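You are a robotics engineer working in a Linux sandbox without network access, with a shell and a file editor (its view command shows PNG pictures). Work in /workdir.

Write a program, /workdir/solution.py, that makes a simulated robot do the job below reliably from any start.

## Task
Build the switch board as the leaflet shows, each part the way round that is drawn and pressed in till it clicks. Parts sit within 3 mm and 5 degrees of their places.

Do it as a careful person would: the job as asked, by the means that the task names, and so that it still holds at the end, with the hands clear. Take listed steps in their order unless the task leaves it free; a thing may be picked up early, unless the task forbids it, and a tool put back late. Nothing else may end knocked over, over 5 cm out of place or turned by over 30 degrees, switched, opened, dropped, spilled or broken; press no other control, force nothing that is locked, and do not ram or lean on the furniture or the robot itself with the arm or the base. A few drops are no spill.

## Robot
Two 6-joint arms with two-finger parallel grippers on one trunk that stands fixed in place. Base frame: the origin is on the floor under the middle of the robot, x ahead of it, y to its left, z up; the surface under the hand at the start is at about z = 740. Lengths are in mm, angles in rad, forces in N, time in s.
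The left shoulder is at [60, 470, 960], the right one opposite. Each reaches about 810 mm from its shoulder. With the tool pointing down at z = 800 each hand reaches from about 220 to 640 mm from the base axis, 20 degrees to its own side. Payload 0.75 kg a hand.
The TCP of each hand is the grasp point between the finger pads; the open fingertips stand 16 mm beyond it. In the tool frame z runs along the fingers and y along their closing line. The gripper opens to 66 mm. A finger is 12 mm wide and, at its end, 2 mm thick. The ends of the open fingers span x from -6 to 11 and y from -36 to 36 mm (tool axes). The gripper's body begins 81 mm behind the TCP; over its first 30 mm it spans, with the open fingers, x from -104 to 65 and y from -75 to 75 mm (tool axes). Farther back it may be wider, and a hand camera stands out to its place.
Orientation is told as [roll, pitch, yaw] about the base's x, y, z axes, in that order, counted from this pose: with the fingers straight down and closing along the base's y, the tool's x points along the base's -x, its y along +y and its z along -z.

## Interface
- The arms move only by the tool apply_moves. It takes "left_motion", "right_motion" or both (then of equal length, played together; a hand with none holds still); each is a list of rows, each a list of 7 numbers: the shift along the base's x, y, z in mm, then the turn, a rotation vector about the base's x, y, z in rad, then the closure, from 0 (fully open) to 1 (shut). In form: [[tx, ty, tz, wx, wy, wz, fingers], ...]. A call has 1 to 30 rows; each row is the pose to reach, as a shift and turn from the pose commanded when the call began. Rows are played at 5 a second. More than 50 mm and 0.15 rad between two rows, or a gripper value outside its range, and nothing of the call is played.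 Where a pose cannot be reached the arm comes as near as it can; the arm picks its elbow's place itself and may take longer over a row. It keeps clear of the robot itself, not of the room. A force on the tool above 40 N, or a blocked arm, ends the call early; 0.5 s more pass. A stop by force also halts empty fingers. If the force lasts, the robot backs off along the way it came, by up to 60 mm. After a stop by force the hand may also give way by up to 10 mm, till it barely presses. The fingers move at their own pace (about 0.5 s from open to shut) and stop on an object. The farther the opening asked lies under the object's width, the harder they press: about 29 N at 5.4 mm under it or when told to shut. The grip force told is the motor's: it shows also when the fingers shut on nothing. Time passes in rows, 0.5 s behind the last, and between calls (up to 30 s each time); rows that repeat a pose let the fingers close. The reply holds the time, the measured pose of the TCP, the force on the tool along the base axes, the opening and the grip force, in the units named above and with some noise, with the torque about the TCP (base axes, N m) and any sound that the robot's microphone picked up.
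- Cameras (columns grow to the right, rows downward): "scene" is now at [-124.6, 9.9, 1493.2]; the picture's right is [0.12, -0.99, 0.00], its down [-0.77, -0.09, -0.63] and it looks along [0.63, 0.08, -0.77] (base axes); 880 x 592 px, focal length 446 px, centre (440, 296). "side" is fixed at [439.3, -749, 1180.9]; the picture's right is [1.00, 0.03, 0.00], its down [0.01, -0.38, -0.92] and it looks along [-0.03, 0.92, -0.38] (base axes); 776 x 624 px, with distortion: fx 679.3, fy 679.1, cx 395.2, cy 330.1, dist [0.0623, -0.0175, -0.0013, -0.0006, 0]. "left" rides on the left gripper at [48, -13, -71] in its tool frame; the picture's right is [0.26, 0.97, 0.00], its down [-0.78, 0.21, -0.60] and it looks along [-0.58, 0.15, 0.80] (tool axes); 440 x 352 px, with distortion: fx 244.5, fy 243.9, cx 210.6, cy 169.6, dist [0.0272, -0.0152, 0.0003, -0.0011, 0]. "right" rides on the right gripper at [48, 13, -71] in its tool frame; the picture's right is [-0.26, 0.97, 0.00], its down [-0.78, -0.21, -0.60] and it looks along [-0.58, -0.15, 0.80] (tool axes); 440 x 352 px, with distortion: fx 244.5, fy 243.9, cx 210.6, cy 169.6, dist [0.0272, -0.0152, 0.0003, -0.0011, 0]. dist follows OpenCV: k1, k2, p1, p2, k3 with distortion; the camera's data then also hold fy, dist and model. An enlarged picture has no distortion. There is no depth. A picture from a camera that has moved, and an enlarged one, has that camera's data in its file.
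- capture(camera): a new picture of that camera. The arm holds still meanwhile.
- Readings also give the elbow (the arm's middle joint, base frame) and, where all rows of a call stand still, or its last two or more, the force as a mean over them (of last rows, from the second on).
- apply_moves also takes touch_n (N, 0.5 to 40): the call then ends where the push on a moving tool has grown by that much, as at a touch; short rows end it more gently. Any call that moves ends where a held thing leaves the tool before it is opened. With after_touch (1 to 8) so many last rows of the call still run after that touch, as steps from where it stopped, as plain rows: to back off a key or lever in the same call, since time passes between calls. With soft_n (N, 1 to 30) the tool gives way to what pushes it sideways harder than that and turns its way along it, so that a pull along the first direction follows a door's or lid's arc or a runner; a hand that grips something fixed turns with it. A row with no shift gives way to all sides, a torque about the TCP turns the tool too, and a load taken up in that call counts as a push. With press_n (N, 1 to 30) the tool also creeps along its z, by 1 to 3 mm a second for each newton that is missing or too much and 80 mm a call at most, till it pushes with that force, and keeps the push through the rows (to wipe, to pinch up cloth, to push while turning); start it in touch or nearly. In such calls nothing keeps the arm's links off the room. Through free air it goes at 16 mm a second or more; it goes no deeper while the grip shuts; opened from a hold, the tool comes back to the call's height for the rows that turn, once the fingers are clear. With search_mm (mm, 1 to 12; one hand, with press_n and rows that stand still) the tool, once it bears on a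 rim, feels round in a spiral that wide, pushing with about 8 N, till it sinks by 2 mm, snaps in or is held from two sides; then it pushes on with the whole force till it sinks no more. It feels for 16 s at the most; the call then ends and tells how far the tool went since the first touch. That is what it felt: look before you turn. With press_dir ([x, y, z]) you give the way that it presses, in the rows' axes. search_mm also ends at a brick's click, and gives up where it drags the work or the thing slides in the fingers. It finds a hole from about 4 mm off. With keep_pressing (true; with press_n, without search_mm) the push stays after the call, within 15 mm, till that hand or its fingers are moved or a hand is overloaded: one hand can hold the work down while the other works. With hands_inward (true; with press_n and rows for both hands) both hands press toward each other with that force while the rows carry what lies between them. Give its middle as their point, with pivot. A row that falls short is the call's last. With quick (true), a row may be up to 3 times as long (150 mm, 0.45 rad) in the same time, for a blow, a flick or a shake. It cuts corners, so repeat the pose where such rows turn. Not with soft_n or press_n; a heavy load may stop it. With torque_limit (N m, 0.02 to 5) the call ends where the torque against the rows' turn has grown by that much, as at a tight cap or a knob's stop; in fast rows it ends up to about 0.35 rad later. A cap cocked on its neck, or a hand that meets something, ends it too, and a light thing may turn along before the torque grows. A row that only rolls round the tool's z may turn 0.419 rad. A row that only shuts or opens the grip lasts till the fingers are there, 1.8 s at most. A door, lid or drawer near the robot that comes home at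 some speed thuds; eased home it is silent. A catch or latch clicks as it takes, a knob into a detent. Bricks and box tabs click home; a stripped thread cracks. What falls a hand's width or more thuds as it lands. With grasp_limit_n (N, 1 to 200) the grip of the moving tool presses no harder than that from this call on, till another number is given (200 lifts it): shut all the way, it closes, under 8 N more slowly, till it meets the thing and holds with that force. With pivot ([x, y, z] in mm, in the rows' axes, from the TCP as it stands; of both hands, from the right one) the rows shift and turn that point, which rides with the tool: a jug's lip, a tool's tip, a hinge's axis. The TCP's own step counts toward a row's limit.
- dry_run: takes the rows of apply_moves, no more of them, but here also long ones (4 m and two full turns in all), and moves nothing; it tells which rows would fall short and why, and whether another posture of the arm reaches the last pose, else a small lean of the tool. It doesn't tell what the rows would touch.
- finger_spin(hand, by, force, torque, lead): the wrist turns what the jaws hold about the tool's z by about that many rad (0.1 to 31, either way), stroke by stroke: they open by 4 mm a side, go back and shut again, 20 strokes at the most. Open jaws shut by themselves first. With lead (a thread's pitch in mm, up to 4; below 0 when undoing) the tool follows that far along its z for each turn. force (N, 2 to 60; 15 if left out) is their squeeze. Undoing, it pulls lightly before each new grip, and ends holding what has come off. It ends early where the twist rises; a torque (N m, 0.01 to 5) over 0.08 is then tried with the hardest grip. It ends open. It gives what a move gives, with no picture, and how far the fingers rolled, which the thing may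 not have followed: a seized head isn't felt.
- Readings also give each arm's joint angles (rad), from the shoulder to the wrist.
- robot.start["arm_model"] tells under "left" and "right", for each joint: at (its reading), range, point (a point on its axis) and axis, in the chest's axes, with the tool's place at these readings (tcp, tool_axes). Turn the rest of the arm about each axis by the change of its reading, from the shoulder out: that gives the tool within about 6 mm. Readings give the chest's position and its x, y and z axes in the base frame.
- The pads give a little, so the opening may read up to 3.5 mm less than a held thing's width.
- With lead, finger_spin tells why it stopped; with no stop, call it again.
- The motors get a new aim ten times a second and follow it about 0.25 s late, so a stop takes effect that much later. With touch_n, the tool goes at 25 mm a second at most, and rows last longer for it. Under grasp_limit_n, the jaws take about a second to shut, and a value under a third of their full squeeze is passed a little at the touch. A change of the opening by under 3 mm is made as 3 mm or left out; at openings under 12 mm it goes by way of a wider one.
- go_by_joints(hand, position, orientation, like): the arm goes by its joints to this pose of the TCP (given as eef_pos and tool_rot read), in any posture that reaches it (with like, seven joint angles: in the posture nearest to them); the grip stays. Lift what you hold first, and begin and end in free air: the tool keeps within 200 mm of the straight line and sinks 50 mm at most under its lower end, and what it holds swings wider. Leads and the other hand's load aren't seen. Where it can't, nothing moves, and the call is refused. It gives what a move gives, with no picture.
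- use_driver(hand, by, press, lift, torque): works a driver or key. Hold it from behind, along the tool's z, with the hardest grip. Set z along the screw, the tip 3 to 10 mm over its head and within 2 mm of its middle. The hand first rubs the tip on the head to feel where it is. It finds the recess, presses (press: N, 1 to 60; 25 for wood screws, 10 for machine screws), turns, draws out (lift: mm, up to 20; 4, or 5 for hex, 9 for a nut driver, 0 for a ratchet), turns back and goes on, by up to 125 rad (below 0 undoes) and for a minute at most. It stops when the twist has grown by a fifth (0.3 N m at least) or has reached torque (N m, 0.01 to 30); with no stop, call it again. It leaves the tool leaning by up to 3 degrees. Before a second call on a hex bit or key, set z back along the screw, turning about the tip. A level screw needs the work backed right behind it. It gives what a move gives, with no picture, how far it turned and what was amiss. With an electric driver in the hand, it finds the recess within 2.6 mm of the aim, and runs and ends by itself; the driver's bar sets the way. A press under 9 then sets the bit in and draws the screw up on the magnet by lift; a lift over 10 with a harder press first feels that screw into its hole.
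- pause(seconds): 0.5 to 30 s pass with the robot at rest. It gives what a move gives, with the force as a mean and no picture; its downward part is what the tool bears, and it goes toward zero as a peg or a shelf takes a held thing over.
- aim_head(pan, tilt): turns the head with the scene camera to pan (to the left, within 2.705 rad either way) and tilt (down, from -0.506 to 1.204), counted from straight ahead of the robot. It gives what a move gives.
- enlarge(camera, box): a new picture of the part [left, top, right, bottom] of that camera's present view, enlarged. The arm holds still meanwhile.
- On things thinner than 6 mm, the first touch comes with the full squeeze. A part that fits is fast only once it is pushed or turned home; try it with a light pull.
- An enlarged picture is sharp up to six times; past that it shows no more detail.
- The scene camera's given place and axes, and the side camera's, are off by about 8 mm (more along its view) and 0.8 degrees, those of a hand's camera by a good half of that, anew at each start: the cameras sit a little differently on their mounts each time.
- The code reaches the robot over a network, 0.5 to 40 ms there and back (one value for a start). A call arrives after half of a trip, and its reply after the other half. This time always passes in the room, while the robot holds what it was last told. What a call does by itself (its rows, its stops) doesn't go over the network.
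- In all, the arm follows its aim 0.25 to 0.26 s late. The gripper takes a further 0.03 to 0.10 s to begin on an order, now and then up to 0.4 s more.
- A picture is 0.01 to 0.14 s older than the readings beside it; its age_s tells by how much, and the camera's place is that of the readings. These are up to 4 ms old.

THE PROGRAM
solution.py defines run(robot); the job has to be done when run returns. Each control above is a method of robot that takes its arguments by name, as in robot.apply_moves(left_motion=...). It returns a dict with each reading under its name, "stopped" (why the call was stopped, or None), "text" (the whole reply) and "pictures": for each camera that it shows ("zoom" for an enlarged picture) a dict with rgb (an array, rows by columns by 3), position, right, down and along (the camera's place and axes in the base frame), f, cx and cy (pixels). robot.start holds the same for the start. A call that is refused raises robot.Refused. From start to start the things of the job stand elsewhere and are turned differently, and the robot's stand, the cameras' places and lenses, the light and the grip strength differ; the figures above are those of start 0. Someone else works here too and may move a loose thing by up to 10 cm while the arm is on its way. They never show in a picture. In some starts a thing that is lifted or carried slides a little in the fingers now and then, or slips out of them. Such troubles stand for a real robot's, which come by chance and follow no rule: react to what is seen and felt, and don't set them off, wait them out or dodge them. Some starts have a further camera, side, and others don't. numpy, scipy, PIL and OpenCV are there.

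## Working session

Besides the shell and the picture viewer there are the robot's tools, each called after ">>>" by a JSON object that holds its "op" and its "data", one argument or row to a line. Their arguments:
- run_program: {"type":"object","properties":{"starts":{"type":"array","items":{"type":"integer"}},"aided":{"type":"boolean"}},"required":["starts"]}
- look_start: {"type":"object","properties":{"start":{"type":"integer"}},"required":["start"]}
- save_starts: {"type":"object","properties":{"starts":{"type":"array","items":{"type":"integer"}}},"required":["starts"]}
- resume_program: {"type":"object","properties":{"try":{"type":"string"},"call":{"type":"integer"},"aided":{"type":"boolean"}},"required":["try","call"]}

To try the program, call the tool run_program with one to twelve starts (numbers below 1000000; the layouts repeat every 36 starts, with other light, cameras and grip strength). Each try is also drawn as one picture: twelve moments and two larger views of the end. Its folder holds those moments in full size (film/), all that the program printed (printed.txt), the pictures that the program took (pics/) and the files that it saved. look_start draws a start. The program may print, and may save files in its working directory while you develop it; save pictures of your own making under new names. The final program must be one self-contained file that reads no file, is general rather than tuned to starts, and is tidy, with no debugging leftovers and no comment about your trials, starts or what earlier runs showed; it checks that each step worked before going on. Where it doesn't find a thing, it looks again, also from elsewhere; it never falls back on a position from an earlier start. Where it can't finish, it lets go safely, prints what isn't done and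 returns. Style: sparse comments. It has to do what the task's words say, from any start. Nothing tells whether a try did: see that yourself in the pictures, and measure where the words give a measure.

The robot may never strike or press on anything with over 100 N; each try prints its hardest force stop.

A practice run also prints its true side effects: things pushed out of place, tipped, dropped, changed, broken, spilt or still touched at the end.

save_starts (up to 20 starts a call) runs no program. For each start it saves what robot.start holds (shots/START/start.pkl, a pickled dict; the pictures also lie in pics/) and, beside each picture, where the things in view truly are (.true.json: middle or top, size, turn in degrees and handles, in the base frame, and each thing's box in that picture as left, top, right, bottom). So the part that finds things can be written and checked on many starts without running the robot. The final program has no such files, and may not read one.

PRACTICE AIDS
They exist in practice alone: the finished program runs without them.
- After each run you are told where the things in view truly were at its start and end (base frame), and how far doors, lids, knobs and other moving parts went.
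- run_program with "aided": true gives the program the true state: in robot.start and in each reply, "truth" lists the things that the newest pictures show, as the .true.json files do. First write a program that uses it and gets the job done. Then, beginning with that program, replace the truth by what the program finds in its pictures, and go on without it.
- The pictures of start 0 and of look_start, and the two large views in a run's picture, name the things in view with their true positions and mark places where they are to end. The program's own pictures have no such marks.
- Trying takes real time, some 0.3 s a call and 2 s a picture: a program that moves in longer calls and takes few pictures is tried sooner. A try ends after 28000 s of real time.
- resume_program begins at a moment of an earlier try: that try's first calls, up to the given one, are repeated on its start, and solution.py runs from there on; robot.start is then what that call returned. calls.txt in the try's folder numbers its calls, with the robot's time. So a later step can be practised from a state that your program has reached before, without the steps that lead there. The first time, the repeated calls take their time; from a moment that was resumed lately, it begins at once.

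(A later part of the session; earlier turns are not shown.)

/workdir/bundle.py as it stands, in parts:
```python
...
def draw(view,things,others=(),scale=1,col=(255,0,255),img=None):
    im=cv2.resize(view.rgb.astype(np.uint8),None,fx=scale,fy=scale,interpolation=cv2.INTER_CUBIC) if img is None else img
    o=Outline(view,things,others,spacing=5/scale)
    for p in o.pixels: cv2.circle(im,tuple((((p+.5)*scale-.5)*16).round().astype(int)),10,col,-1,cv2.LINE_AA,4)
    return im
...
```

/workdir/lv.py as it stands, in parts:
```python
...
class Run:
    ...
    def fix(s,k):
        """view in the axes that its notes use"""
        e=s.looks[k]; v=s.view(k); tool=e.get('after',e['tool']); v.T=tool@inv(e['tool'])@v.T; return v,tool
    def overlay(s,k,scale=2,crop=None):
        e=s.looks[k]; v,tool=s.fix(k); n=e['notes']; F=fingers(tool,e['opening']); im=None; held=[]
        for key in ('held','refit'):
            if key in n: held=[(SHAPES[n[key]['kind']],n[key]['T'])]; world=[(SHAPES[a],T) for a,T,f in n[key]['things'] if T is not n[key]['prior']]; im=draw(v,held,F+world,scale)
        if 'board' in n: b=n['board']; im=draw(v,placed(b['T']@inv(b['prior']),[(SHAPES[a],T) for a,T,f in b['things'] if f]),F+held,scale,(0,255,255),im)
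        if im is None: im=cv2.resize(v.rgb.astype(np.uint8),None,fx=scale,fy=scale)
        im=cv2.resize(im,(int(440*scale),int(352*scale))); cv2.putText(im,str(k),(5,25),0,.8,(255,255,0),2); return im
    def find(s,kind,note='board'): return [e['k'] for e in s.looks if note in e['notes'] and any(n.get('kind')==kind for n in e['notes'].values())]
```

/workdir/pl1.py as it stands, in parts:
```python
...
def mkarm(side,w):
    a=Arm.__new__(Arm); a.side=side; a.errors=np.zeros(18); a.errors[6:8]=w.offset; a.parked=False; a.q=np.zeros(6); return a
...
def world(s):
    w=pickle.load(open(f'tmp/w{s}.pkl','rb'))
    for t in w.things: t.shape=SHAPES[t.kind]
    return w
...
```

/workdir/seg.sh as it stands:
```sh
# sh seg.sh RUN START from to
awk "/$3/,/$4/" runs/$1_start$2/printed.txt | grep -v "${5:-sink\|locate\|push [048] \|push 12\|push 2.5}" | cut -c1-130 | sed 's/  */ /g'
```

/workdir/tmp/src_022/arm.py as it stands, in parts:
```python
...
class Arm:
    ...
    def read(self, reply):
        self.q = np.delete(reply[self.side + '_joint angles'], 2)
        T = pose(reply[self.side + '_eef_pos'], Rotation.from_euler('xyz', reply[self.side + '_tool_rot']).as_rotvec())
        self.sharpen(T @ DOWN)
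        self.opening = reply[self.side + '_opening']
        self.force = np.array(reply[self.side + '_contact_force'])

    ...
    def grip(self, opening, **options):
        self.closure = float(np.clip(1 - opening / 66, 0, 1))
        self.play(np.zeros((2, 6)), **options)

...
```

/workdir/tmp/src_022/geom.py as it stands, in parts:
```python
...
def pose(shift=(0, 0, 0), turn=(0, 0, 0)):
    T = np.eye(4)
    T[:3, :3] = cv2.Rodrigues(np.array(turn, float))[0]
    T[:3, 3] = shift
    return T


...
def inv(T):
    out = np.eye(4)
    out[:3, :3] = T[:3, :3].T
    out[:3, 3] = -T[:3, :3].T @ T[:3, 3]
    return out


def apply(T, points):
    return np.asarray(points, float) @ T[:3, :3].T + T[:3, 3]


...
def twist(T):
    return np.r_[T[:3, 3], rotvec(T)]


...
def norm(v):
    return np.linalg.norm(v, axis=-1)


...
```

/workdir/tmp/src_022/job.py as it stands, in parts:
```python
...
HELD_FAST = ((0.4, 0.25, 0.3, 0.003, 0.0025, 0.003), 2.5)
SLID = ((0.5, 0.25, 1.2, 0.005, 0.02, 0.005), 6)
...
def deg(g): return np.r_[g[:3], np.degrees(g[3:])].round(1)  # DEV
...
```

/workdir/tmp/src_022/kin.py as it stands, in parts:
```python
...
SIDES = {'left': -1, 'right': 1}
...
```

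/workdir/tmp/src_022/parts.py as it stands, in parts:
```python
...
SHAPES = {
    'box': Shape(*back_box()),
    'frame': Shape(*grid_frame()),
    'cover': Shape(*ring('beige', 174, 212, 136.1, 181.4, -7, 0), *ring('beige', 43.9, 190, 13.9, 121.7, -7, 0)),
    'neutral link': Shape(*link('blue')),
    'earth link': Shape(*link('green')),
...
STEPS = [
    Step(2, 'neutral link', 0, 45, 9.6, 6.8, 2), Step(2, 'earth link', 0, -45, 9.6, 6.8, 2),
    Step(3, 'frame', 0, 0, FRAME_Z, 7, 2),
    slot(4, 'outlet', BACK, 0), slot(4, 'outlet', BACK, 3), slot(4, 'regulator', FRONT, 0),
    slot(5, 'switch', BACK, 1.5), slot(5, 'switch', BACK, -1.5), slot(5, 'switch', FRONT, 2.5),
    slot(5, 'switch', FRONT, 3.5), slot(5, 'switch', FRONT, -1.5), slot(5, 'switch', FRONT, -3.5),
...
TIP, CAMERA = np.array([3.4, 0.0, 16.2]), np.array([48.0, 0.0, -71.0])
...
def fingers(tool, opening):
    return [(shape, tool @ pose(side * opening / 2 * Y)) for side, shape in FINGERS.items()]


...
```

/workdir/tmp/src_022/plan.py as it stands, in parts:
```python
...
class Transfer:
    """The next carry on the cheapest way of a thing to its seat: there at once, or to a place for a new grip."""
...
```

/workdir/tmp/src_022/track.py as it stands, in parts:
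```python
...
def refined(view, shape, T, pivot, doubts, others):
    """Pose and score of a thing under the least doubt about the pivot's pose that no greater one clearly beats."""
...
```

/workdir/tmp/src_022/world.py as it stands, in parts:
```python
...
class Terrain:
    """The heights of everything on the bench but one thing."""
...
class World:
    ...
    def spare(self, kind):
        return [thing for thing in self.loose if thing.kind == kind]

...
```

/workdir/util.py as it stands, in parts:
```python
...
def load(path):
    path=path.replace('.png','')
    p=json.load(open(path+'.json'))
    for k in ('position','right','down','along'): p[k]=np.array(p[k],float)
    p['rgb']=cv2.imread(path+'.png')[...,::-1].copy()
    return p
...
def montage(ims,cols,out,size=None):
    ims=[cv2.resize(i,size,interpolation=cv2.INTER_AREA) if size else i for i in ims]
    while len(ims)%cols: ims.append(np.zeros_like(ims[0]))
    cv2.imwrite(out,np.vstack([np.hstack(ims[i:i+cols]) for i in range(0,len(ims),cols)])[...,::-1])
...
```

View /workdir/tmp/m.png

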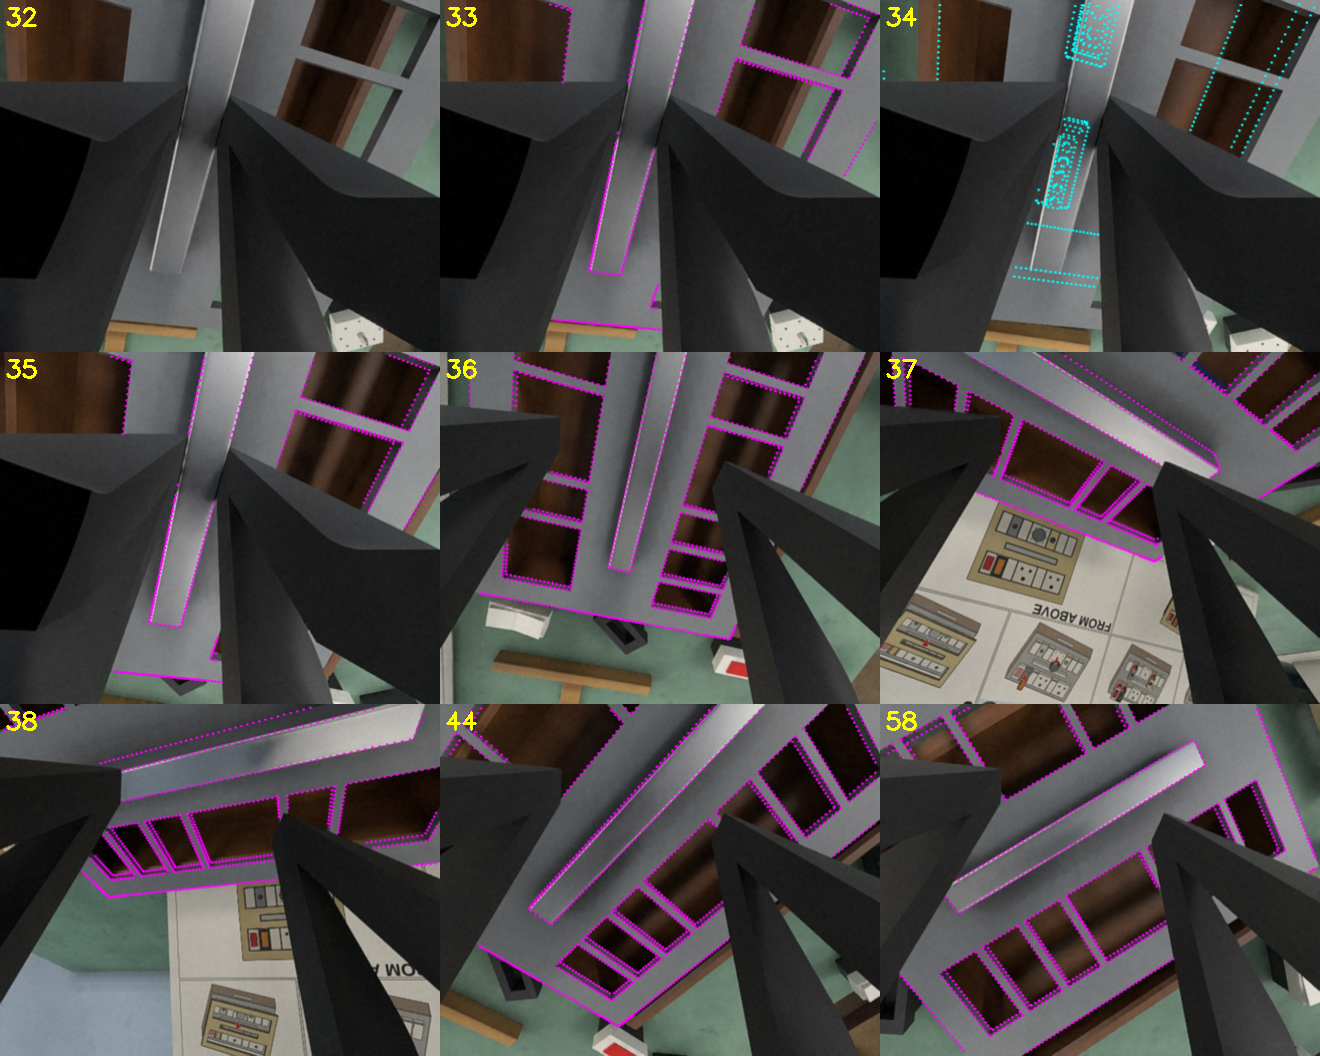

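```bash
cd /workdir && python3 - <<'EOF'
import glob,re,numpy as np
first=[]
for f in sorted(glob.glob('runs/02[012]_*/printed.txt')):
    L=open(f).read().splitlines(); started=False
    for a,b in zip(L,L[1:]):
        if a.startswith('CARRY'): started=True
        if b.startswith('locate'):
            v=[float(x) for x in re.findall(r'-?\d+\.?\d*',b)]
            if a.startswith('locate') and started:
                u=[float(x) for x in re.findall(r'-?\d+\.?\d*',a)]
                if v[0]>.45 and v[1]>60: print(f[5:-12],u[:3],v)
            elif started: first.append(v)
F=np.array(first); F=F[(F[:,0]>.3)&(F[:,1]>60)]
for lo,hi in((60,100),(100,150),(150,250),(250,500),(500,5000)):
  for s0,s1 in((.3,.4),(.4,.5),(.5,1)):
    m=(F[:,1]>=lo)&(F[:,1]<hi)&(F[:,0]>s0)&(F[:,0]<=s1)
    if m.any(): print(lo,s0,m.sum(),np.percentile(np.linalg.norm(F[m,3:6],axis=1),[50,90,100]).round(1),np.percentile(np.linalg.norm(F[m,6:9],axis=1),[50,90,100]).round(1))
EOF
python3 brief.py 022 37 39 40 43 47 48 58 | grep -v '^[0-9]* [a-z ]* [LR] w[0-9~]* t-*[0-9]* s[-0-9,]* \(stage\||z[-0-9.]* P[0-9]* snap[0-9]*\)$' | cut -c1-260
```

```text
020_start14 [0.59, 1252.0, 11.0] [0.61, 1238.0, 48.0, -0.0, -5.1, -5.1, 2.9, 0.1, -0.2]
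020_start14 [0.24, 1380.0, 11.0] [0.7, 1369.0, 55.0, -3.2, 3.9, 10.8, -2.4, 1.6, -0.2]
020_start14 [0.38, 1174.0, 14.0] [0.6, 1081.0, 56.0, -12.8, -5.0, 5.9, -0.7, -0.7, -1.1]
020_start14 [0.13, 1059.0, 14.0] [0.56, 1068.0, 53.0, 15.5, 3.1, -5.6, -0.1, -2.5, 1.2]
020_start22 [0.26, 1338.0, 11.0] [0.52, 1339.0, 48.0, -0.8, 2.8, -5.0, -3.3, -2.7, 0.2]
020_start34 [0.64, 697.0, 11.0] [0.63, 692.0, 46.0, 1.0, -2.2, 4.8, 3.5, 0.1, -0.3]
021_start46 [0.63, 57.0, 11.0] [0.61, 61.0, 45.0, 3.7, -4.0, -1.3, 0.6, 0.4, 1.1]
022_start40 [0.93, 56.0, 10.0] [0.92, 78.0, 44.0, -0.8, 0.9, -0.0, -1.1, -0.7, -0.3]
022_start45 [0.71, 1219.0, 24.0] [0.71, 1218.0, 54.0, 0.2, 0.8, 11.7, -0.7, -2.7, 0.0]
022_start58 [0.49, 492.0, 10.0] [0.49, 494.0, 51.0, -1.1, -0.9, -1.2, 2.5, -0.0, -0.3]
60 0.5 18 [1.6 2.6 3. ] [0.6 0.9 1. ]
100 0.3 1 [2.5 2.5 2.5] [1.3 1.3 1.3]
100 0.4 1 [1.2 1.2 1.2] [0.4 0.4 0.4]
100 0.5 32 [1.2 2.5 3.7] [0.5 1.1 2.5]
150 0.3 4 [2.  3.5 3.9] [0.6 1.  1.1]
150 0.4 8 [2.2 3.3 3.7] [0.4 1.  1.6]
150 0.5 75 [1.  1.6 4.3] [0.5 1.2 2. ]
250 0.3 4 [0.9 1.5 1.6] [0.2 0.3 0.4]
250 0.4 27 [1.6 2.6 2.7] [0.5 1.4 2.5]
250 0.5 200 [0.9 1.8 4.9] [0.3 0.7 1.8]
500 0.3 44 [1.  2.3 5.6] [0.3 0.7 3.9]
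500 0.4 99 [1.  2.  4.3] [0.3 0.7 1.2]
500 0.5 738 [ 0.7  1.5 11.7] [0.2 0.5 3.4]
== 37
300 outlet L w44 t15 s84,62 (held 0.6 [0.4, -0.0, 4.0, 0.5, -1.5, -0.1]) |z6.2 P15 snap18
1315 cover R w19 t48 s162,24 |z8.7 P15 P15 P15
1429 cover L w15 t0 s57,65 !lies [507.8 143. 809.4 4.1 0.1 -0.] |z7.9 P15 snap21 !not done: [] 0
== 39
344 frame L w14 t-15 s146,84 !SETBACK stopped in row 11 (left hand): the held thing left the tool; the co
1664 cover R w44 t-30 s117,42 |z9.6 P30 snap24 !not done: [] 0
== 40
125 neutral link L w14 t40 s74,15 |z5.5 |z2.7 P30 snap18
640 regulator L w44 t40 s106,35 !SETBACK stopped in row 6 (left hand): the held thing left the tool; the com
669 regulator L w44 t40 s61,25 !SETBACK the regulator is not where it was
789 switch L w22 t48 s146,18 (held 0.72 [-0.4, 0.2, -0.2, -1.1, 3.8, -1.1]) |z17.3 |z11. P44 snap15
1663 fuse carrier R w14 t40 s94,32 (held 0.4 [1.1, 0.2, -1.5, 0.3, 25.8, 0.2]) |z3.5 pop !SETBACK the fuse carrier has shifted too far in the fingers (held 0.32 [-1.1, -0.4, 0.5, -0.3, -26.4, -0.6]) !MEND fuse base P48 snap18
1770 fuse carrier R w14 t55 s90,52 (held 0.54 [3.4, -0.1, 2.1, -0.2, 17.5, -0.0]) !SETBACK the fuse carrier has shifted too far in the fingers
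1812 fuse carrier R w14 t-44 s61,46 (held 0.48 [1.6, 0.1, -2.9, -0.1, 0.8, 0.1]) |z6. |z6.1 |z6.1 |z6.3 |z6.4 |z6.1 |z6.1 |z5.9 !SETBACK the fuse carrier does not go in
2007 fuse carrier R w14 t40 s53,32 (held 0.48 [0.6, -0.0, -1.4, -0.6, -22.1, -0.3]) |z1.7 P40 snap18
2148 cover R w19 t55 s135,96 pop0 |z11.6 snap |z9.8 |z12. (held 0.63 [0.8, -0.0, -3.1, -0.3, 7.5, 0.2]) |z13.7 |z9.3 P30 snap18 !not done: [] 0
== 43
161 earth link R w14 t15 s148,97 (held 0.34 [2.1, 0.2, 2.6, -0.1, 0.2, 0.4]) |z2.7 P0 snap21
234 frame L w11 t40 s48,34 stage !SETBACK stopped in row 7 (left hand): the held thing left the tool; the com
1444 cover R w19 t15 s199,51 |z10.5 P0 snap24 !not done: [] 0
== 47
539 switch L w22 t15 s93,62 !SETBACK the switch is not where it was
1454 cover R w19 t55 s163,37 |z10. (held 0.32 [1.3, 0.1, 1.0, -0.5, 3.2, 0.7]) |z7.5 P15 snap24 !not done: [] 0
== 48
930 switch R w22 t40 s50,33 !SETBACK the switch is not where it was
1430 bell push L w44 t15 s60,42 |z17.6 |z6.5 P15 snap15
1690 cover R w19 t-30 s145,36 |z9. P30 P40 snap27 !not done: [] 0
== 58
241 earth link R w14 t40 s56,28 |z7.4 |z2.4 P30 snap21
763 switch R w22 t48 s52,29 |z18. |z16.7 |z18.3 |z16.1 |z18.1 |z11.6 P40 snap15
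933 switch L w44 t30 s162,56 |z7.8 P30 P30 snap12
1295 fuse base R w22 t48 s156,45 |z16. |z14.7 P44 snap15
1562 bell push R w44 t40 s206,29 |z17.2 |z8.6 P30 snap15
1838 cover R w44 t-40 s75,24 |z11.2 |z9.5 P40 snap24 !not done: [] 0
```

```bash
cd /workdir && for s in 39 40 43; do echo == $s; grep -n -B16 -A9 "held thing left" runs/022_start$s/printed.txt | grep -v "_torque\|_force\|_rot\|sink\|_elbow\|joint angles\|locate" | cut -c1-170 | sed 's/  */ /g'; done
```

```text
== 39
101- push 21 [-0.7 -0.3 -1. -0.7 0.3 0. ] [ 7.2 8.5 21.5]
102-STEP frame [0. 0.]
103-CARRY frame left cost 1.24 w 14 tilt -15 tip 0 [-45. 95. -2.] spare 146,84 FINAL t 344.7
105- fit frame 0.75 [ 0.2 -0.4 -0.3 -0.1 0. -0. ]
106- at grip [ 0.2 -0.1 0.4 0.4 0.5 -0.1]
107- opening 12.8 of 13.9
108-time_s: 372.9
109-left_eef_pos: [481.0, 218.4, 833.3]
113-left_opening: 0.0
117:SETBACK stopped in row 11 (left hand): the held thing left the tool; the commanded pose is now the measured one
118- let go 10.0
119- found []
120-survey: missing [] box [517. -7.]
121-CARRY frame left cost 0.95 w 11 tilt -30 tip 0 [0. 0. 5.] spare 139,20 FINAL t 382.0
123- fit frame 0.67 [ 0.2 -0.1 -0.1 -0.2 -0.1 -0.1]
124- at grip [-0.1 0.4 1.5 -0. -0.6 0.2]
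125- opening 10.9 of 11.4
== 40
219-STEP regulator [-45. 0.]
220-CARRY regulator left cost 0.26 w 44 tilt 40 tip 0 [ 0. 0. 24.] spare 106,35 FINAL t 640.3
222- fit regulator 0.81 [-0.1 -0.5 -0.3 -0.5 0. -0.4]
223- way round [1.24, 0.74]
224- at grip [-0.1 -0.5 -0.4 0.1 0.1 0.4]
225- opening 43.3 of 44.4
226-time_s: 659.0
227-left_eef_pos: [467.8, 420.2, 803.1]
230-left_mean force: [13.55, -5.35, -8.17]
232-left_opening: 0.0
235:SETBACK stopped in row 6 (left hand): the held thing left the tool; the commanded pose is now the measured one
236- let go 10.0
237- found [('regulator', np.float64(0.69), [469.0, 416.0, 760.0], 0)]
238-survey: missing [] box [560. -17.]
239-CARRY regulator left cost 0.68 w 44 tilt 40 tip 0 [ 0. 0. 24.] spare 61,25 FINAL t 669.2
241- fit regulator 0.09 [ 4.7 -4.1 0.3 0.1 -0.1 0. ]
242-SETBACK the regulator is not where it was
243- found [('regulator', np.float64(0.67), [442.0, 355.0, 760.0], 0)]
244-survey: missing [] box [560. -17.]
== 43
76- push 21 [ 0.4 -0.2 -0.5 0.1 0. -0.2] [-12.9 -4.6 22.8]
77-STEP frame [0. 0.]
78-CARRY frame left cost 2.10 w 11 tilt 40 tip 0 [ 0. 45. 6.] spare 48,34 stage [528. -26.] t 234.6
80- fit frame 0.73 [-0.1 0.1 0. -0.1 0. -0.1]
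81- at grip [ 0. 0.4 0.1 0.1 0.5 -0.3]
82- opening 11.2 of 11.4
83-time_s: 260.9
84-left_eef_pos: [531.7, 27.4, 822.9]
87-left_mean force: [-17.37, 11.52, 3.19]
89-left_opening: 0.0
92:SETBACK stopped in row 7 (left hand): the held thing left the tool; the commanded pose is now the measured one
93- let go 10.0
94- found []
95-survey: missing [] box [ 499. -264.]
96-CARRY frame right cost 0.88 w 11 tilt -30 tip 0 [ -0. -45. 5.] spare 19,147 FINAL t 270.2
98- fit frame 0.79 [-0.2 0.1 0.7 0. -0.1 -0. ]
99- at grip [-0.2 -0.3 -0.5 -0.3 0.3 0. ]
100- opening 10.9 of 11.4
```

```bash
cd /workdir && export OMP_NUM_THREADS=1 OPENBLAS_NUM_THREADS=1; python3 - <<'EOF'
from lv import *
for s,t in((39,372.9),(40,659),(43,260.9)):
    L=pickle.load(open(f'runs/022_start{s}/log.pkl','rb')); k=max(i for i,e in enumerate(L) if 'time' in e and e['time']<t)
    print(s,L[k]['time'])
    for e in L[k:k+14]:
        if 'tool' in e: print('  ',e['tag'],apply(e['tool'],TIP),'shift' if 'shift' in e else '')
EOF
for s in 39 40 43; do grep -n -B5 -A2 "left the tool" runs/022_start$s/calls.txt | cut -c1-200; done; head -5 runs/022_start39/calls.txt; grep -l "left the tool" runs/*/printed.txt; grep -h "heard" runs/022_*/printed.txt | sort | uniq -c
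```

```text
39 359.9
   pick [486.4 322.3 791.3] 
   pick [488.7 322.3 765.5] 
   pick [489.  322.4 762. ] shift
   pick [489.6 322.1 759.7] shift
   pick [489.9 322.1 757.9] shift
   pick [489.7 321.9 756.5] shift
   pick [488.7 322.4 754.3] shift
   pick [485.5 323.5 772.3] 
   insert [494.6 225.2 848.4] 
   survey [ 280.8  598.2 1033.6] 
40 647.8
   pick [467.1 420.2 803.6] 
   pick [465.1 419.6 776.7] 
   pick [466.4 420.4 773.8] shift
   pick [466.5 420.5 771. ] shift
   pick [465.8 420.3 767.6] shift
   pick [466.  420.1 766.3] shift
   pick [465.7 421.2 764.3] shift
   pick [460.8 423.9 814.9] 
   survey [ 282.7  599.5 1031.6] 
43 247.3
   pick [558.4  85.1 800.1] 
   pick [559.8  84.3 773.5] 
   pick [559.8  84.4 769.2] shift
   pick [560.6  83.7 766.9] shift
   pick [559.9  83.4 765.4] shift
   pick [559.6  83.3 764.2] shift
   pick [559.4  83.3 764. ] shift
   pick [559.3  83.2 762.4] shift
   pick [554.8  83.7 775.7] 
   set [528.2  18.9 830.4] 
   survey [ 279.7  597.5 1036.1] 
1 4.9 s apply_moves
2 8.2 s apply_moves
3 9.3 s aim_head
4 9.4 s capture
5 9.4 s enlarge
runs/014_start1/printed.txt
runs/020_start10/printed.txt
runs/022_start39/printed.txt
runs/022_start40/printed.txt
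runs/022_start43/printed.txt
      2     heard: pop
    137     heard: snap
```

```bash
cd /workdir && export OMP_NUM_THREADS=1 OPENBLAS_NUM_THREADS=1; sh seg.sh 022 40 'STEP fuse carrier' 'STEP knob' 'locate\|push [048] \|push 12\|push 2.5\|sink.* [0-9][0-9]*\.[0-9 ]\]' | head -64; python3 - <<'EOF'
from lv import *
R=Run('022_start40'); ks=R.find('fuse carrier','held'); print(ks)
montage([R.overlay(k,1) for k in ks[:7]+ks[-2:]],3,'tmp/m.png')
EOF
```

```text
STEP fuse carrier [ 45. -56.2]
CARRY fuse carrier left cost 1.33 w 14 tilt 0 tip 0 [ 0. 0. 10.] spare 113,55 stage [350. 0.] t 1612.7
 fit fuse carrier 0.76 [-0.6 -0.5 -1.1 -0.8 0. -0.5]
 at grip [-0.4 0. -0.8 0.1 -0.2 0.2]
 opening 12.9 of 14.0
 held 0.62 [ 0.3 -0.1 -1. 0.1 -0.1 -0.2] open 12.7
 set down [-0.9 0.4 -0.4 0.1 0.1 -0. ]
 let go 10.0
CARRY fuse carrier right cost 0.32 w 14 tilt 40 tip 0 [ 0. 0. 14.] spare 94,32 FINAL t 1663.0
 fit fuse carrier 0.64 [-1.1 -0.5 -0.4 -0.1 0.3 0.5]
 at grip [ 0.1 -0.3 -0.5 -0.6 0. -0.1]
 opening 12.7 of 14.0
 held 0.49 [ 0.6 -0.1 -0.5 0. 0.1 -0.1] open 12.7
 board 0.56 567 [-0.5 0.1 -0. -0.1 -0.1 0.1]
 sink [ 0.1 -0.5 -1. ]
 sink [ 0.3 -0.5 -3.3]
 sink [ 0.1 -0.5 -4.8]
 sink [ 0.2 -0.5 -5.8]
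 held 0.4 [ 1.1 0.2 -1.5 0.3 25.8 0.2] open 12.7
 there (0, 0) [-6.2 -0.3 3.5 0.2 25.6 0. ] low 1.5 True
 heard: pop
SETBACK the fuse carrier has shifted too far in the fingers
 held 0.32 [ -1.1 -0.4 0.5 -0.3 -26.4 -0.6] open 12.7
 set down [-0.4 -0.5 -0.2 -2. 0.6 -0.3]
 let go 10.0
 found []
survey: missing [] box [560. -17.]
MEND fuse base
 press right tilt 48 spare 40
 fit fuse base 0.53 [-0.2 3.3 8.2 9.6 1.5 0.1]
 push 15 [-1.1 0.5 0.7 0.1 0.1 0.3] [-3.3 -1.7 17.1]
 heard: snap
 push 18 [-1.4 0.3 0.1 0. 0.2 0.4] [-15.4 -7.9 20.9]
CARRY fuse carrier right cost 1.60 w 14 tilt 55 tip 0 [ 0. 0. 15.] spare 90,52 FINAL t 1770.5
 fit fuse carrier 0.73 [ 1.6 0.1 -0.5 0. 0. 0. ]
 at grip [-0.1 0.1 0.1 -0.2 -0.3 -0.1]
 opening 12.7 of 14.0
 held 0.54 [ 3.4 -0.1 2.1 -0.2 17.5 -0. ] open 12.7
SETBACK the fuse carrier has shifted too far in the fingers
time_s: 1800.5
left_eef_pos: [270.5, 611.1, 1051.7]
left_tool_rot: [0.07, 0.017, -0.036]
left_contact_force: [0.4, -0.1, 0.5]
left_torque: [-0.02, 0.03, -0.02]
left_opening: 23.8
left_grip_force: 0.1
left_joint angles: [-0.536, -0.365, 0.0, 1.97, -0.07, 1.513, -0.571]
left_elbow: [15.9, 444.0, 1261. [ 1.4 0.9 1.5 -1.5 1.2 2.4] set
a pose was out of reach
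 let go 10.0
 found [('fuse carrier', np.float64(0.36), [450.0, 4.0, 750.0], 0)]
survey: missing [] box [560. -17.]
CARRY fuse carrier right cost 1.12 w 14 tilt -44 tip 0 [ 7. 0. 14.] spare 61,46 FINAL t 1812.8
 fit fuse carrier 0.75 [ 2.6 0.2 0.9 0. -0.1 0.8]
 at grip [ 0.3 -0.3 0.1 0.4 -0.5 0.3]
 opening 12.7 of 14.0
 held 0.48 [ 1.6 0.1 -2.9 -0.1 0.8 0.1] open 12.7
 board 0.61 636 [ 0.3 -0.1 0. 0. 0.1 0. ]
 sink [-0.1 0.3 -0.5]
 sink [-0.2 0.2 -1.8]
 sink [-0.1 0.1 -1.8]
 sink [-0.1 0.3 -1.9]
 held 0.48 [-0. -0. -0.1 -0.1 0. 0.1] open 12.7
 there (0, 0) [-0.9 0.4 6. -0.8 0.3 0.1] low 4.4 True
[150, 153, 155, 157, 169, 180, 182, 184, 186, 188, 190, 192, 194, 196, 198, 209, 211]
```

View /workdir/tmp/m.png

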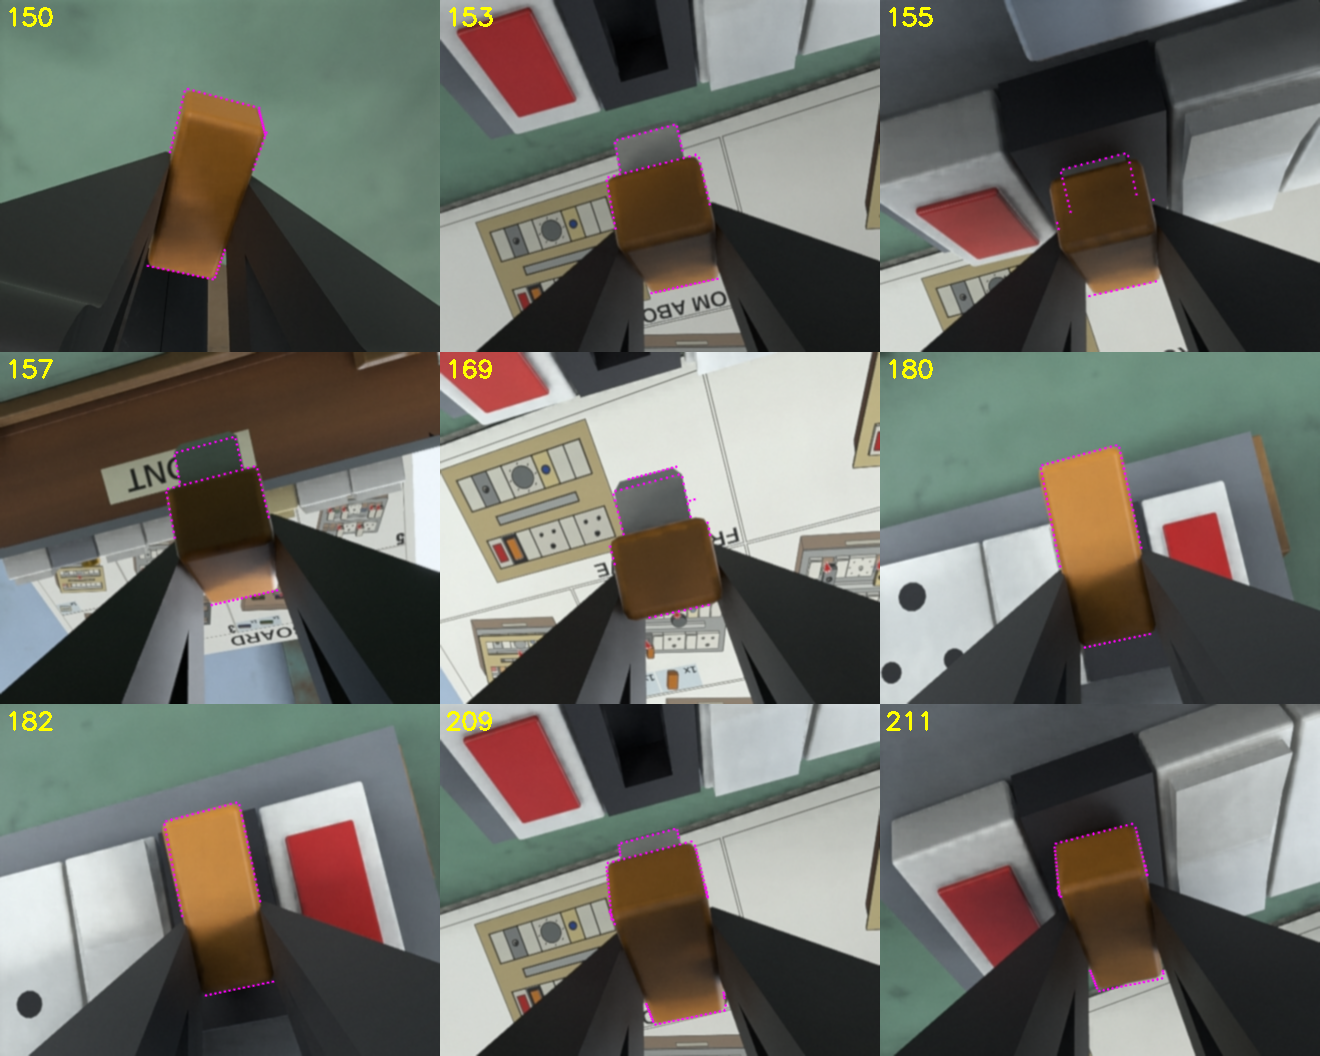

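```bash
cd /workdir && export OMP_NUM_THREADS=1 OPENBLAS_NUM_THREADS=1; cat > an57.py <<'EOF'
from lv import *
ims=[]
for f in sorted(glob.glob('runs/02[012]_*/log.pkl')):
    name=f.split('/')[1]; R=Run(name)
    for e in R.looks:
        n=e['notes'].get('held')
        if not n: continue
        tool=e['tool']; tips=tool@pose(TIP); d=deg(twist(inv(tips)@n['T']@inv(n['prior'])@tips))
        if np.abs(d[3:]).max()>5 or np.abs(d[:3]).max()>4.5:
            v,tool=R.fix(e['k']); v.rgb*=np.clip(200/np.percentile(v.rgb[::4,::4],98),1,1.7); plumb=tips@pose(turn=np.arctan2(-tips[2,0],-tips[2,2])*Y)
            oth=[(SHAPES[a],T) for a,T,f in n['things']]+fingers(tool,e['opening']); sh=SHAPES[n['kind']]
            T,s=refined(v,sh,n['prior'],plumb,(HELD_FAST,SLID),oth)
            im=draw(v,[(sh,n['T'])],oth); im=draw(v,[(sh,T)],oth,1,(0,255,255),im); im=cv2.resize(im,(330,264)); cv2.putText(im,f"{name[1:3]}/{name[9:]} {e['k']} o{e['opening']:.0f} {s:.2f}>{n['score']:.2f}",(5,20),0,.55,(255,255,0),2); cv2.putText(im,f"{d}",(5,255),0,.42,(255,255,0),1); ims.append(im)
print(len(ims)); montage(ims[:30],5,'tmp/m.png')
EOF
python3 an57.py; sh seg.sh 022 37 'STEP cover' 'xxx' 'locate\|push [08] \|push 1[258]\|push 2[147.]\|sink.* [0-9][0-9]*\.[0-9 ]\]' | head -32;  sh seg.sh 022 40 'STEP cover' 'xxx' 'locate\|push [08] \|push 1[258]\|push 2[147.]\|sink.* [0-9][0-9]*\.[0-9 ]\]' | head -34
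```

```text
13
STEP cover [0. 0.]
CARRY cover right cost 1.37 w 19 tilt 48 tip 0 [-78. -15. 0.] spare 162,24 FINAL t 1315.5
 fit cover 0.81 [ 0. 0.2 -0.2 -0.1 -0.1 -0.1]
 at grip [ 0.3 0.1 0.6 0. 0.2 -0.4]
 opening 17.9 of 19
 held 0.75 [ 0.6 0.3 0.4 -1.1 2.1 1. ] open 17.9
 board 0.52 521 [ 0.2 -1.5 0.3 -0.2 0.1 -0.3]
 sink [ 0.4 -0.5 -0.5]
 sink [ 1.1 -0.4 -0.8]
 sink [ 0.8 -0.6 -2.3]
 sink [ 0.9 -0.8 -4.3]
 held 0.66 [-0.1 -0.3 -0. 0.6 -2.3 -0.3] open 17.9
 there (0, 0) [ 1.1 -1.1 8.7 2.6 -0.9 0.2] low 8.0 True
 let go 3.5
 press left tilt 15 spare 92
 fit cover 0.82 [-0.5 -2.3 5.4 4. 0. -0. ]
 push 4 [ 0.7 -0.7 7.4 -0.4 -0.1 0.2] [-3.5 1.6 11.8]
 press left tilt 15 spare 59
 fit cover 0.77 [ 0. -0.5 0.4 0.2 0.1 0. ]
 push 4 [ 0.9 0.2 7.8 0.1 -0.3 -0.2] [-5. 3.5 9.1]
 press left tilt 15 spare 72
 fit cover 0.78 [-0.1 0.3 -0.2 -0.1 -0. 0. ]
 push 4 [-0.5 -0.7 7.5 -0. 0.3 0.1] [ 6.3 -4.8 5.4]
CARRY cover left cost 0.82 w 15 tilt 0 tip 0 [45. 98. -4.] spare 57,65 FINAL t 1429.3
 lies [507.8 143. 809.4 4.1 0.1 -0. ]
 fit cover 0.83 [ 0.7 -0.4 0.8 0.6 0.4 0.2]
 at grip [-0.5 0.6 0.1 0.1 -0.2 0.4]
 opening 14.4 of 15.3
 held 0.7 [-0.5 -0.3 -0.1 -0. -0. -0.1] open 14.1
 board 0.77 183 [ 0.4 -0. 0.2 -0.1 0.1 0.1]
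 sink [ 0.4 0.4 -0.1]
 sink [-0.3 0.1 -1.9]
STEP cover [0. 0.]
CARRY cover right cost 1.32 w 19 tilt 55 tip 0 [-78. -15. 1.] spare 135,96 FINAL t 2148.7
 fit cover 0.76 [ 0.2 -0.4 -0.3 0.1 0.1 0.1]
 at grip [ 0.2 0.2 -0.1 -0.3 -0.1 0. ]
 opening 17.8 of 19
 held 0.59 [-0.3 0.2 0.4 -0.1 0.1 -0.3] open 17.8
 board 0.81 193 [ 0.2 -0.6 0.3 -0.1 0.1 -0. ]
 sink [ 0.7 0.8 -0. ]
 push 4.5 [1.8 2.2 1.9]
 heard: pop
 held 0.49 [-0.2 0.1 -0.8 -0.3 0.3 0.7] open 17.8
 there (0, 0) [ 1.3 1.7 11.6 -0.1 -0.1 -0.6] low 9.7 False
 heard: snap
 board 0.65 141 [ 0.4 0.8 0.4 -0.1 -0.1 0.1]
 sink [-0.8 -0.5 -0.1]
 sink [-0.3 -0.6 -2.6]
 held 0.65 [ 0.1 0.4 0. 0.3 0.1 -0. ] open 17.8
 there (0, 0) [-0.8 0.2 9.8 1.3 -1.2 0.1] low 9.1 True
 board 0.74 185 [ 0.2 0.9 0.2 -0.1 -0.1 0. ]
 push 4.5 [1.5 0.6 3.5]
 held 0.56 [ 0.3 0. 0.1 0.2 0.5 -0.2] open 17.8
 there (-1.4, 0) [ 1.8 -0.3 12. 0.2 -0.7 0.7] low 8.5 False
 board 0.6 202 [ 1.3 1.9 0.1 -0.1 0.1 0.2]
 sink [-0. 0. 9.]
 push 4.5 [2. 0.5 6.3]
 held 0.63 [ 0.8 -0. -3.1 -0.3 7.5 0.2] open 17.8
 there (1.4, 0) [ 1.6 -0.3 13.7 -5.2 -1.7 0.4] low 8.3 False
 board 0.05 694 [ 0.6 1.1 0.6 0.4 0. -0.2]
 sink [ 0.3 0.2 -0.5]
 sink [ 0.2 0.4 -0.9]
 sink [ 0.3 0.4 -0.9]
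 held 0.35 [ 2.1 -0. 1.1 0. 0.4 -0. ] open 17.8
 there (-2.6, 0) [ 0.2 -1.4 9.3 -0.6 -0.2 0.6] low 9.7 True
 let go 10
```

View /workdir/tmp/m.png

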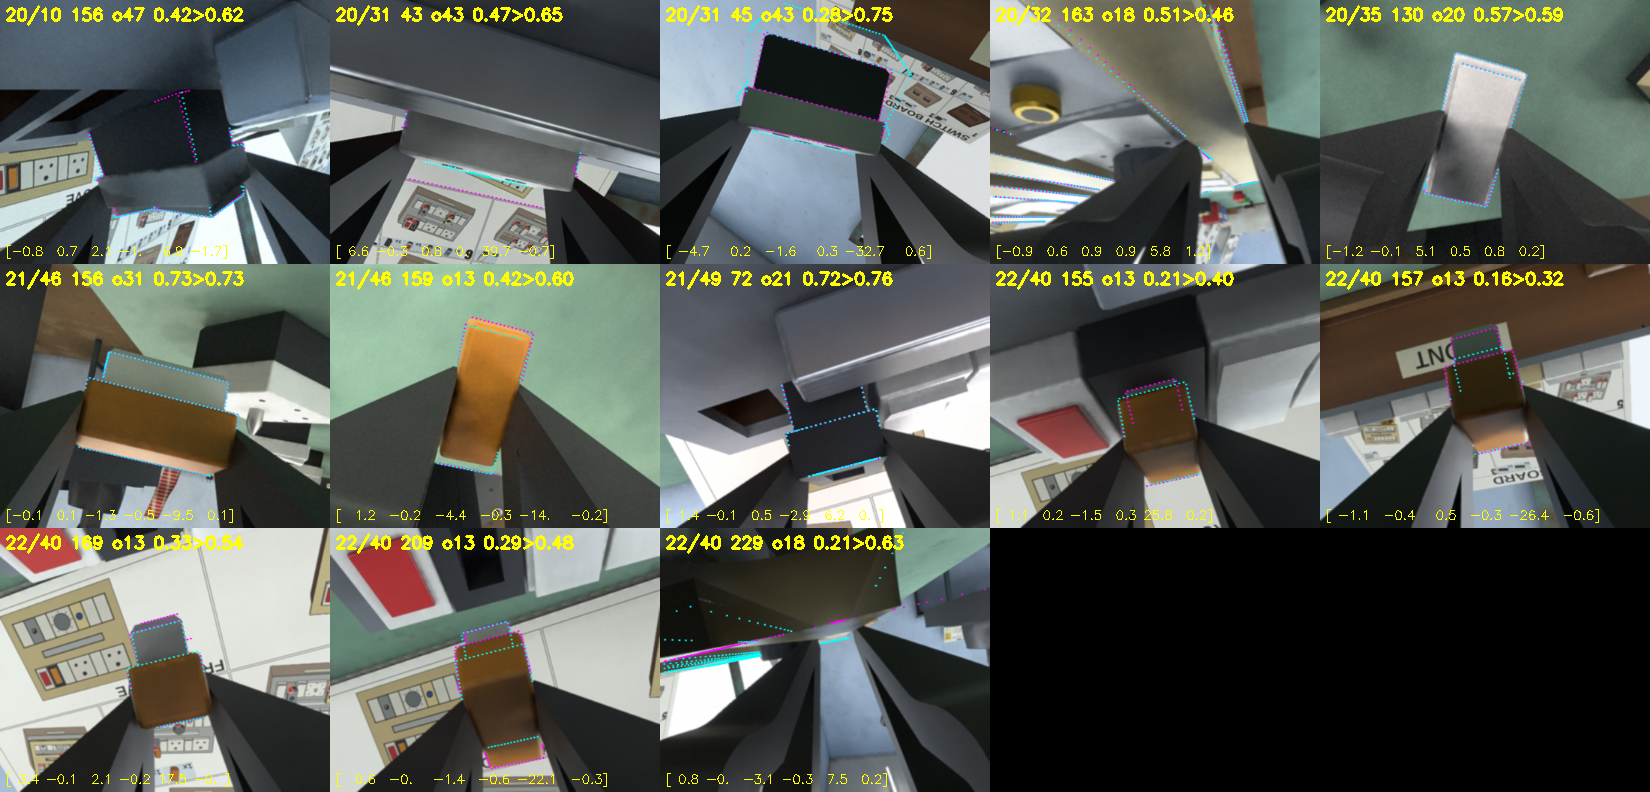

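```bash
cd /workdir && export OMP_NUM_THREADS=1 OPENBLAS_NUM_THREADS=1; cat pl1.py; for r in 019 020 021 022; do python3 brief.py $r 2>/dev/null | grep "^[0-9]* cover" | grep -v stage | cut -c1-150; done
```

```text
from bundle import *
from plan import *
import time
def mkarm(side,w):
    a=Arm.__new__(Arm); a.side=side; a.errors=np.zeros(18); a.errors[6:8]=w.offset; a.parked=False; a.q=np.zeros(6); return a
def describe(t):
    g=t.grip; T=t.goal@g.tool; q,sp=t.arm.solve(T); q0,sp0=t.arm.solve(t.start@g.tool)
    tilt=np.degrees(np.arccos(-g.tool[2,2]))*np.sign(-g.tool[2,0]+1e-9)
    return f"{t.arm.side[0]} {t.cost:.1f} w{g.width:.0f} t{tilt:.0f}{"~" if g.swing else ""} s{sp0:.0f},{sp:.0f}{'' if t.final else ' stage'}"
def world(s):
    w=pickle.load(open(f'tmp/w{s}.pkl','rb'))
    for t in w.things: t.shape=SHAPES[t.kind]
    return w
if __name__=='__main__':
  for s in map(int,sys.argv[1:]):
    w=world(s); arms=[mkarm(k,w) for k in SIDES]; box=w.things[0]; t0=time.time(); n=0; out=''
    for st in STEPS:
        seat=box.T@st.place; c=[t for t in w.loose if t.kind==st.kind]
        if not c: continue
        th=min(c,key=lambda t:Transfer(arms,Terrain(w,t),t,seat,st,False).cost); d=[]
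        for k in range(5):
            t=Transfer(arms,Terrain(w,th),th,seat,st); n+=1; d.append(t); th.T=t.goal
            if t.final or not np.isfinite(t.cost): break
        th.T=seat
        try: a,tool,o=plan_press(arms,Terrain(w,th),st,seat); sp=a.solve(seat@tool)[1]; pr=f' P{np.degrees(np.arccos(-tool[2,2])):.0f} s{sp:.0f}'
        except Setback: sp,pr=-1,' NOPRESS'
        if d[-1].cost>2 or d[0].cost>4 or sp<20: out+=f'\n   {st.kind} {st.place[:2,3].round()}: '+' > '.join(map(describe,d))+pr
        w.fitted.append(th)
    print('==',s,(box.T[:2,3]-w.offset).round(),'carries',n,round(time.time()-t0),out,flush=True)
1893 cover R w19~ t-48 s88,23 |z12.3 P30 snap21 !not done: [] 0
1734 cover R w19~ t40 s146,51 |z13.2 |z14.8 (held 0.46 [-0.9, 0.6, 0.9, 0.9, 5.8, 1.2]) |z8.9 |z12.1 (held 0.54 [0.3, -0.4, -0.1, -0.8, 2.8, -1.2]) |z
1895 cover R w19~ t-40 s142,52 |z10. P30 !SETBACK stopped in row 3 (left hand): the force on the tool passed its limi !not done: ['cover'] 0
1741 cover R w19~ t40 s143,49 |z8.5 P30 snap24 !not done: [] 0
1850 cover R w44~ t-40 s72,18 |z9.7 P48 P40 P40 !SETBACK stopped in row 3 (right hand): the force on the tool passed its lim !not done: ['cover'] 0
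1785 cover R w44~ t-40 s70,19 (held 0.77 [-0.1, 0.0, 1.1, -0.0, -4.3, -0.6]) |z7.2 |z9.3 P44 snap21 !not done: [] 0
1345 cover R w19 t-30 s140,34 !DROP 0.49 [519.4 -116.7 852.9] !SETBACK dropped !not done: ['neutral link', 'fuse base', 'fuse carrier', 'knob', 'cover
1315 cover R w19 t48 s162,24 |z8.7 P15 P15 P15
1429 cover L w15 t0 s57,65 !lies [507.8 143. 809.4 4.1 0.1 -0.] |z7.9 P15 snap21 !not done: [] 0
1664 cover R w44 t-30 s117,42 |z9.6 P30 snap24 !not done: [] 0
2148 cover R w19 t55 s135,96 pop0 |z11.6 snap |z9.8 |z12. (held 0.63 [0.8, -0.0, -3.1, -0.3, 7.5, 0.2]) |z13.7 |z9.3 P30 snap18 !not done: [] 0
1444 cover R w19 t15 s199,51 |z10.5 P0 snap24 !not done: [] 0
1454 cover R w19 t55 s163,37 |z10. (held 0.32 [1.3, 0.1, 1.0, -0.5, 3.2, 0.7]) |z7.5 P15 snap24 !not done: [] 0
1690 cover R w19 t-30 s145,36 |z9. P30 P40 snap27 !not done: [] 0
1838 cover R w44 t-40 s75,24 |z11.2 |z9.5 P40 snap24 !not done: [] 0
```

```bash
cd /workdir && export OMP_NUM_THREADS=1 OPENBLAS_NUM_THREADS=1; cat > pl3.py <<'EOF'
from pl1 import *
import plan
old=plan.blindness
def new(shape,grip):
    return old(shape,grip) if shape.radius<60 else 5*np.exp(-(apply(grip.tool,CAMERA)[2]/30)**2)
for s in range(0,31,2):
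    out=''
    for plan.blindness in (old,new):
        w=world(s); arms=[mkarm(k,w) for k in SIDES]; box=w.things[0]
        for st in STEPS[:-1]:
            c=w.spare(st.kind)
            if c: c[0].T=box.T@st.place; w.fitted.append(c[0])
        st=STEPS[-1]; th=w.spare('cover')[0]; d=[]
        for k in range(4):
            t=Transfer(arms,Terrain(w,th),th,box.T@st.place,st); d.append(t); th.T=t.goal
            if t.final: break
        out+=' | '+' > '.join(map(describe,d))+str(apply(t.grip.tool,TIP)[:2].round())
    print(s,(box.T[:2,3]-w.offset).round(),out)
EOF
python3 pl3.py
```

```text
0 [554. 141.]  | r 2.1 w19 t-48 s130,31[78. 68.] | r 2.1 w19 t-48 s130,31[78. 68.]
2 [554. -11.]  | r 1.3 w19 t55 s138,97[-78. -15.] | r 1.4 w19 t-30 s154,69[-78. -15.]
4 [554. -11.]  | r 1.3 w19 t55 s137,97[-78. -15.] | r 1.3 w44 t-40 s72,21[  0. -16.]
6 [554.  91.]  | r 1.3 w19 t48 s129,27[-78. -15.] | r 1.5 w19 t-40 s130,18[-78. -15.]
8 [555. 191.]  | r 2.5 w19 t15 s58,149 stage > l 0.9 w15 t15 s43,83[45. 98.] | r 2.5 w19 t15 s58,149 stage > l 0.9 w15 t15 s43,83[45. 98.]
10 [604.  39.]  | r 1.6 w19 t55 s87,27[-78. -15.] | r 1.7 w19 t-48 s92,24[-78. -15.]
12 [555.  43.]  | r 1.1 w19 t-44 s134,55[-78. -15.] | r 1.1 w19 t-44 s134,55[-78. -15.]
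14 [604.  88.]  | r 2.1 w19 t-48 s97,28[78. 68.] | r 2.1 w19 t-48 s97,28[78. 68.]
16 [502.  88.]  | r 1.5 w19 t-30 s183,36[-78. -15.] | r 1.5 w19 t-30 s183,36[-78. -15.]
18 [554. 140.]  | r 2.1 w19 t-48 s130,32[78. 68.] | r 2.1 w19 t-48 s130,32[78. 68.]
20 [554. -10.]  | r 1.4 w19 t30 s153,64[-78. -15.] | r 1.4 w19 t-30 s153,68[-78. -15.]
22 [554. -10.]  | r 1.2 w44 t-40 s70,20[  0. -16.] | r 1.2 w44 t-40 s70,20[  0. -16.]
24 [603. 138.]  | r 3.1 w19 t-15 s52,161 stage > l 1.5 w15 t-40 s23,95[45. 98.] | r 3.1 w19 t-15 s52,161 stage > l 1.5 w15 t-40 s23,95[45. 98.]
26 [554. 190.]  | r 2.6 w19 t-15 s57,97 stage > l 1.0 w44 t40 s47,90[  0. -16.] | r 2.6 w19 t-15 s57,97 stage > l 1.0 w44 t-40 s49,91[  0. -16.]
28 [554. -10.]  | r 1.4 w44 t-40 s72,20[  0. -16.] | r 1.4 w44 t-40 s72,20[  0. -16.]
30 [604.  92.]  | r 2.2 w19 t55 s78,24[78. 68.] | r 2.2 w19 t-48 s83,21[78. 68.]
```

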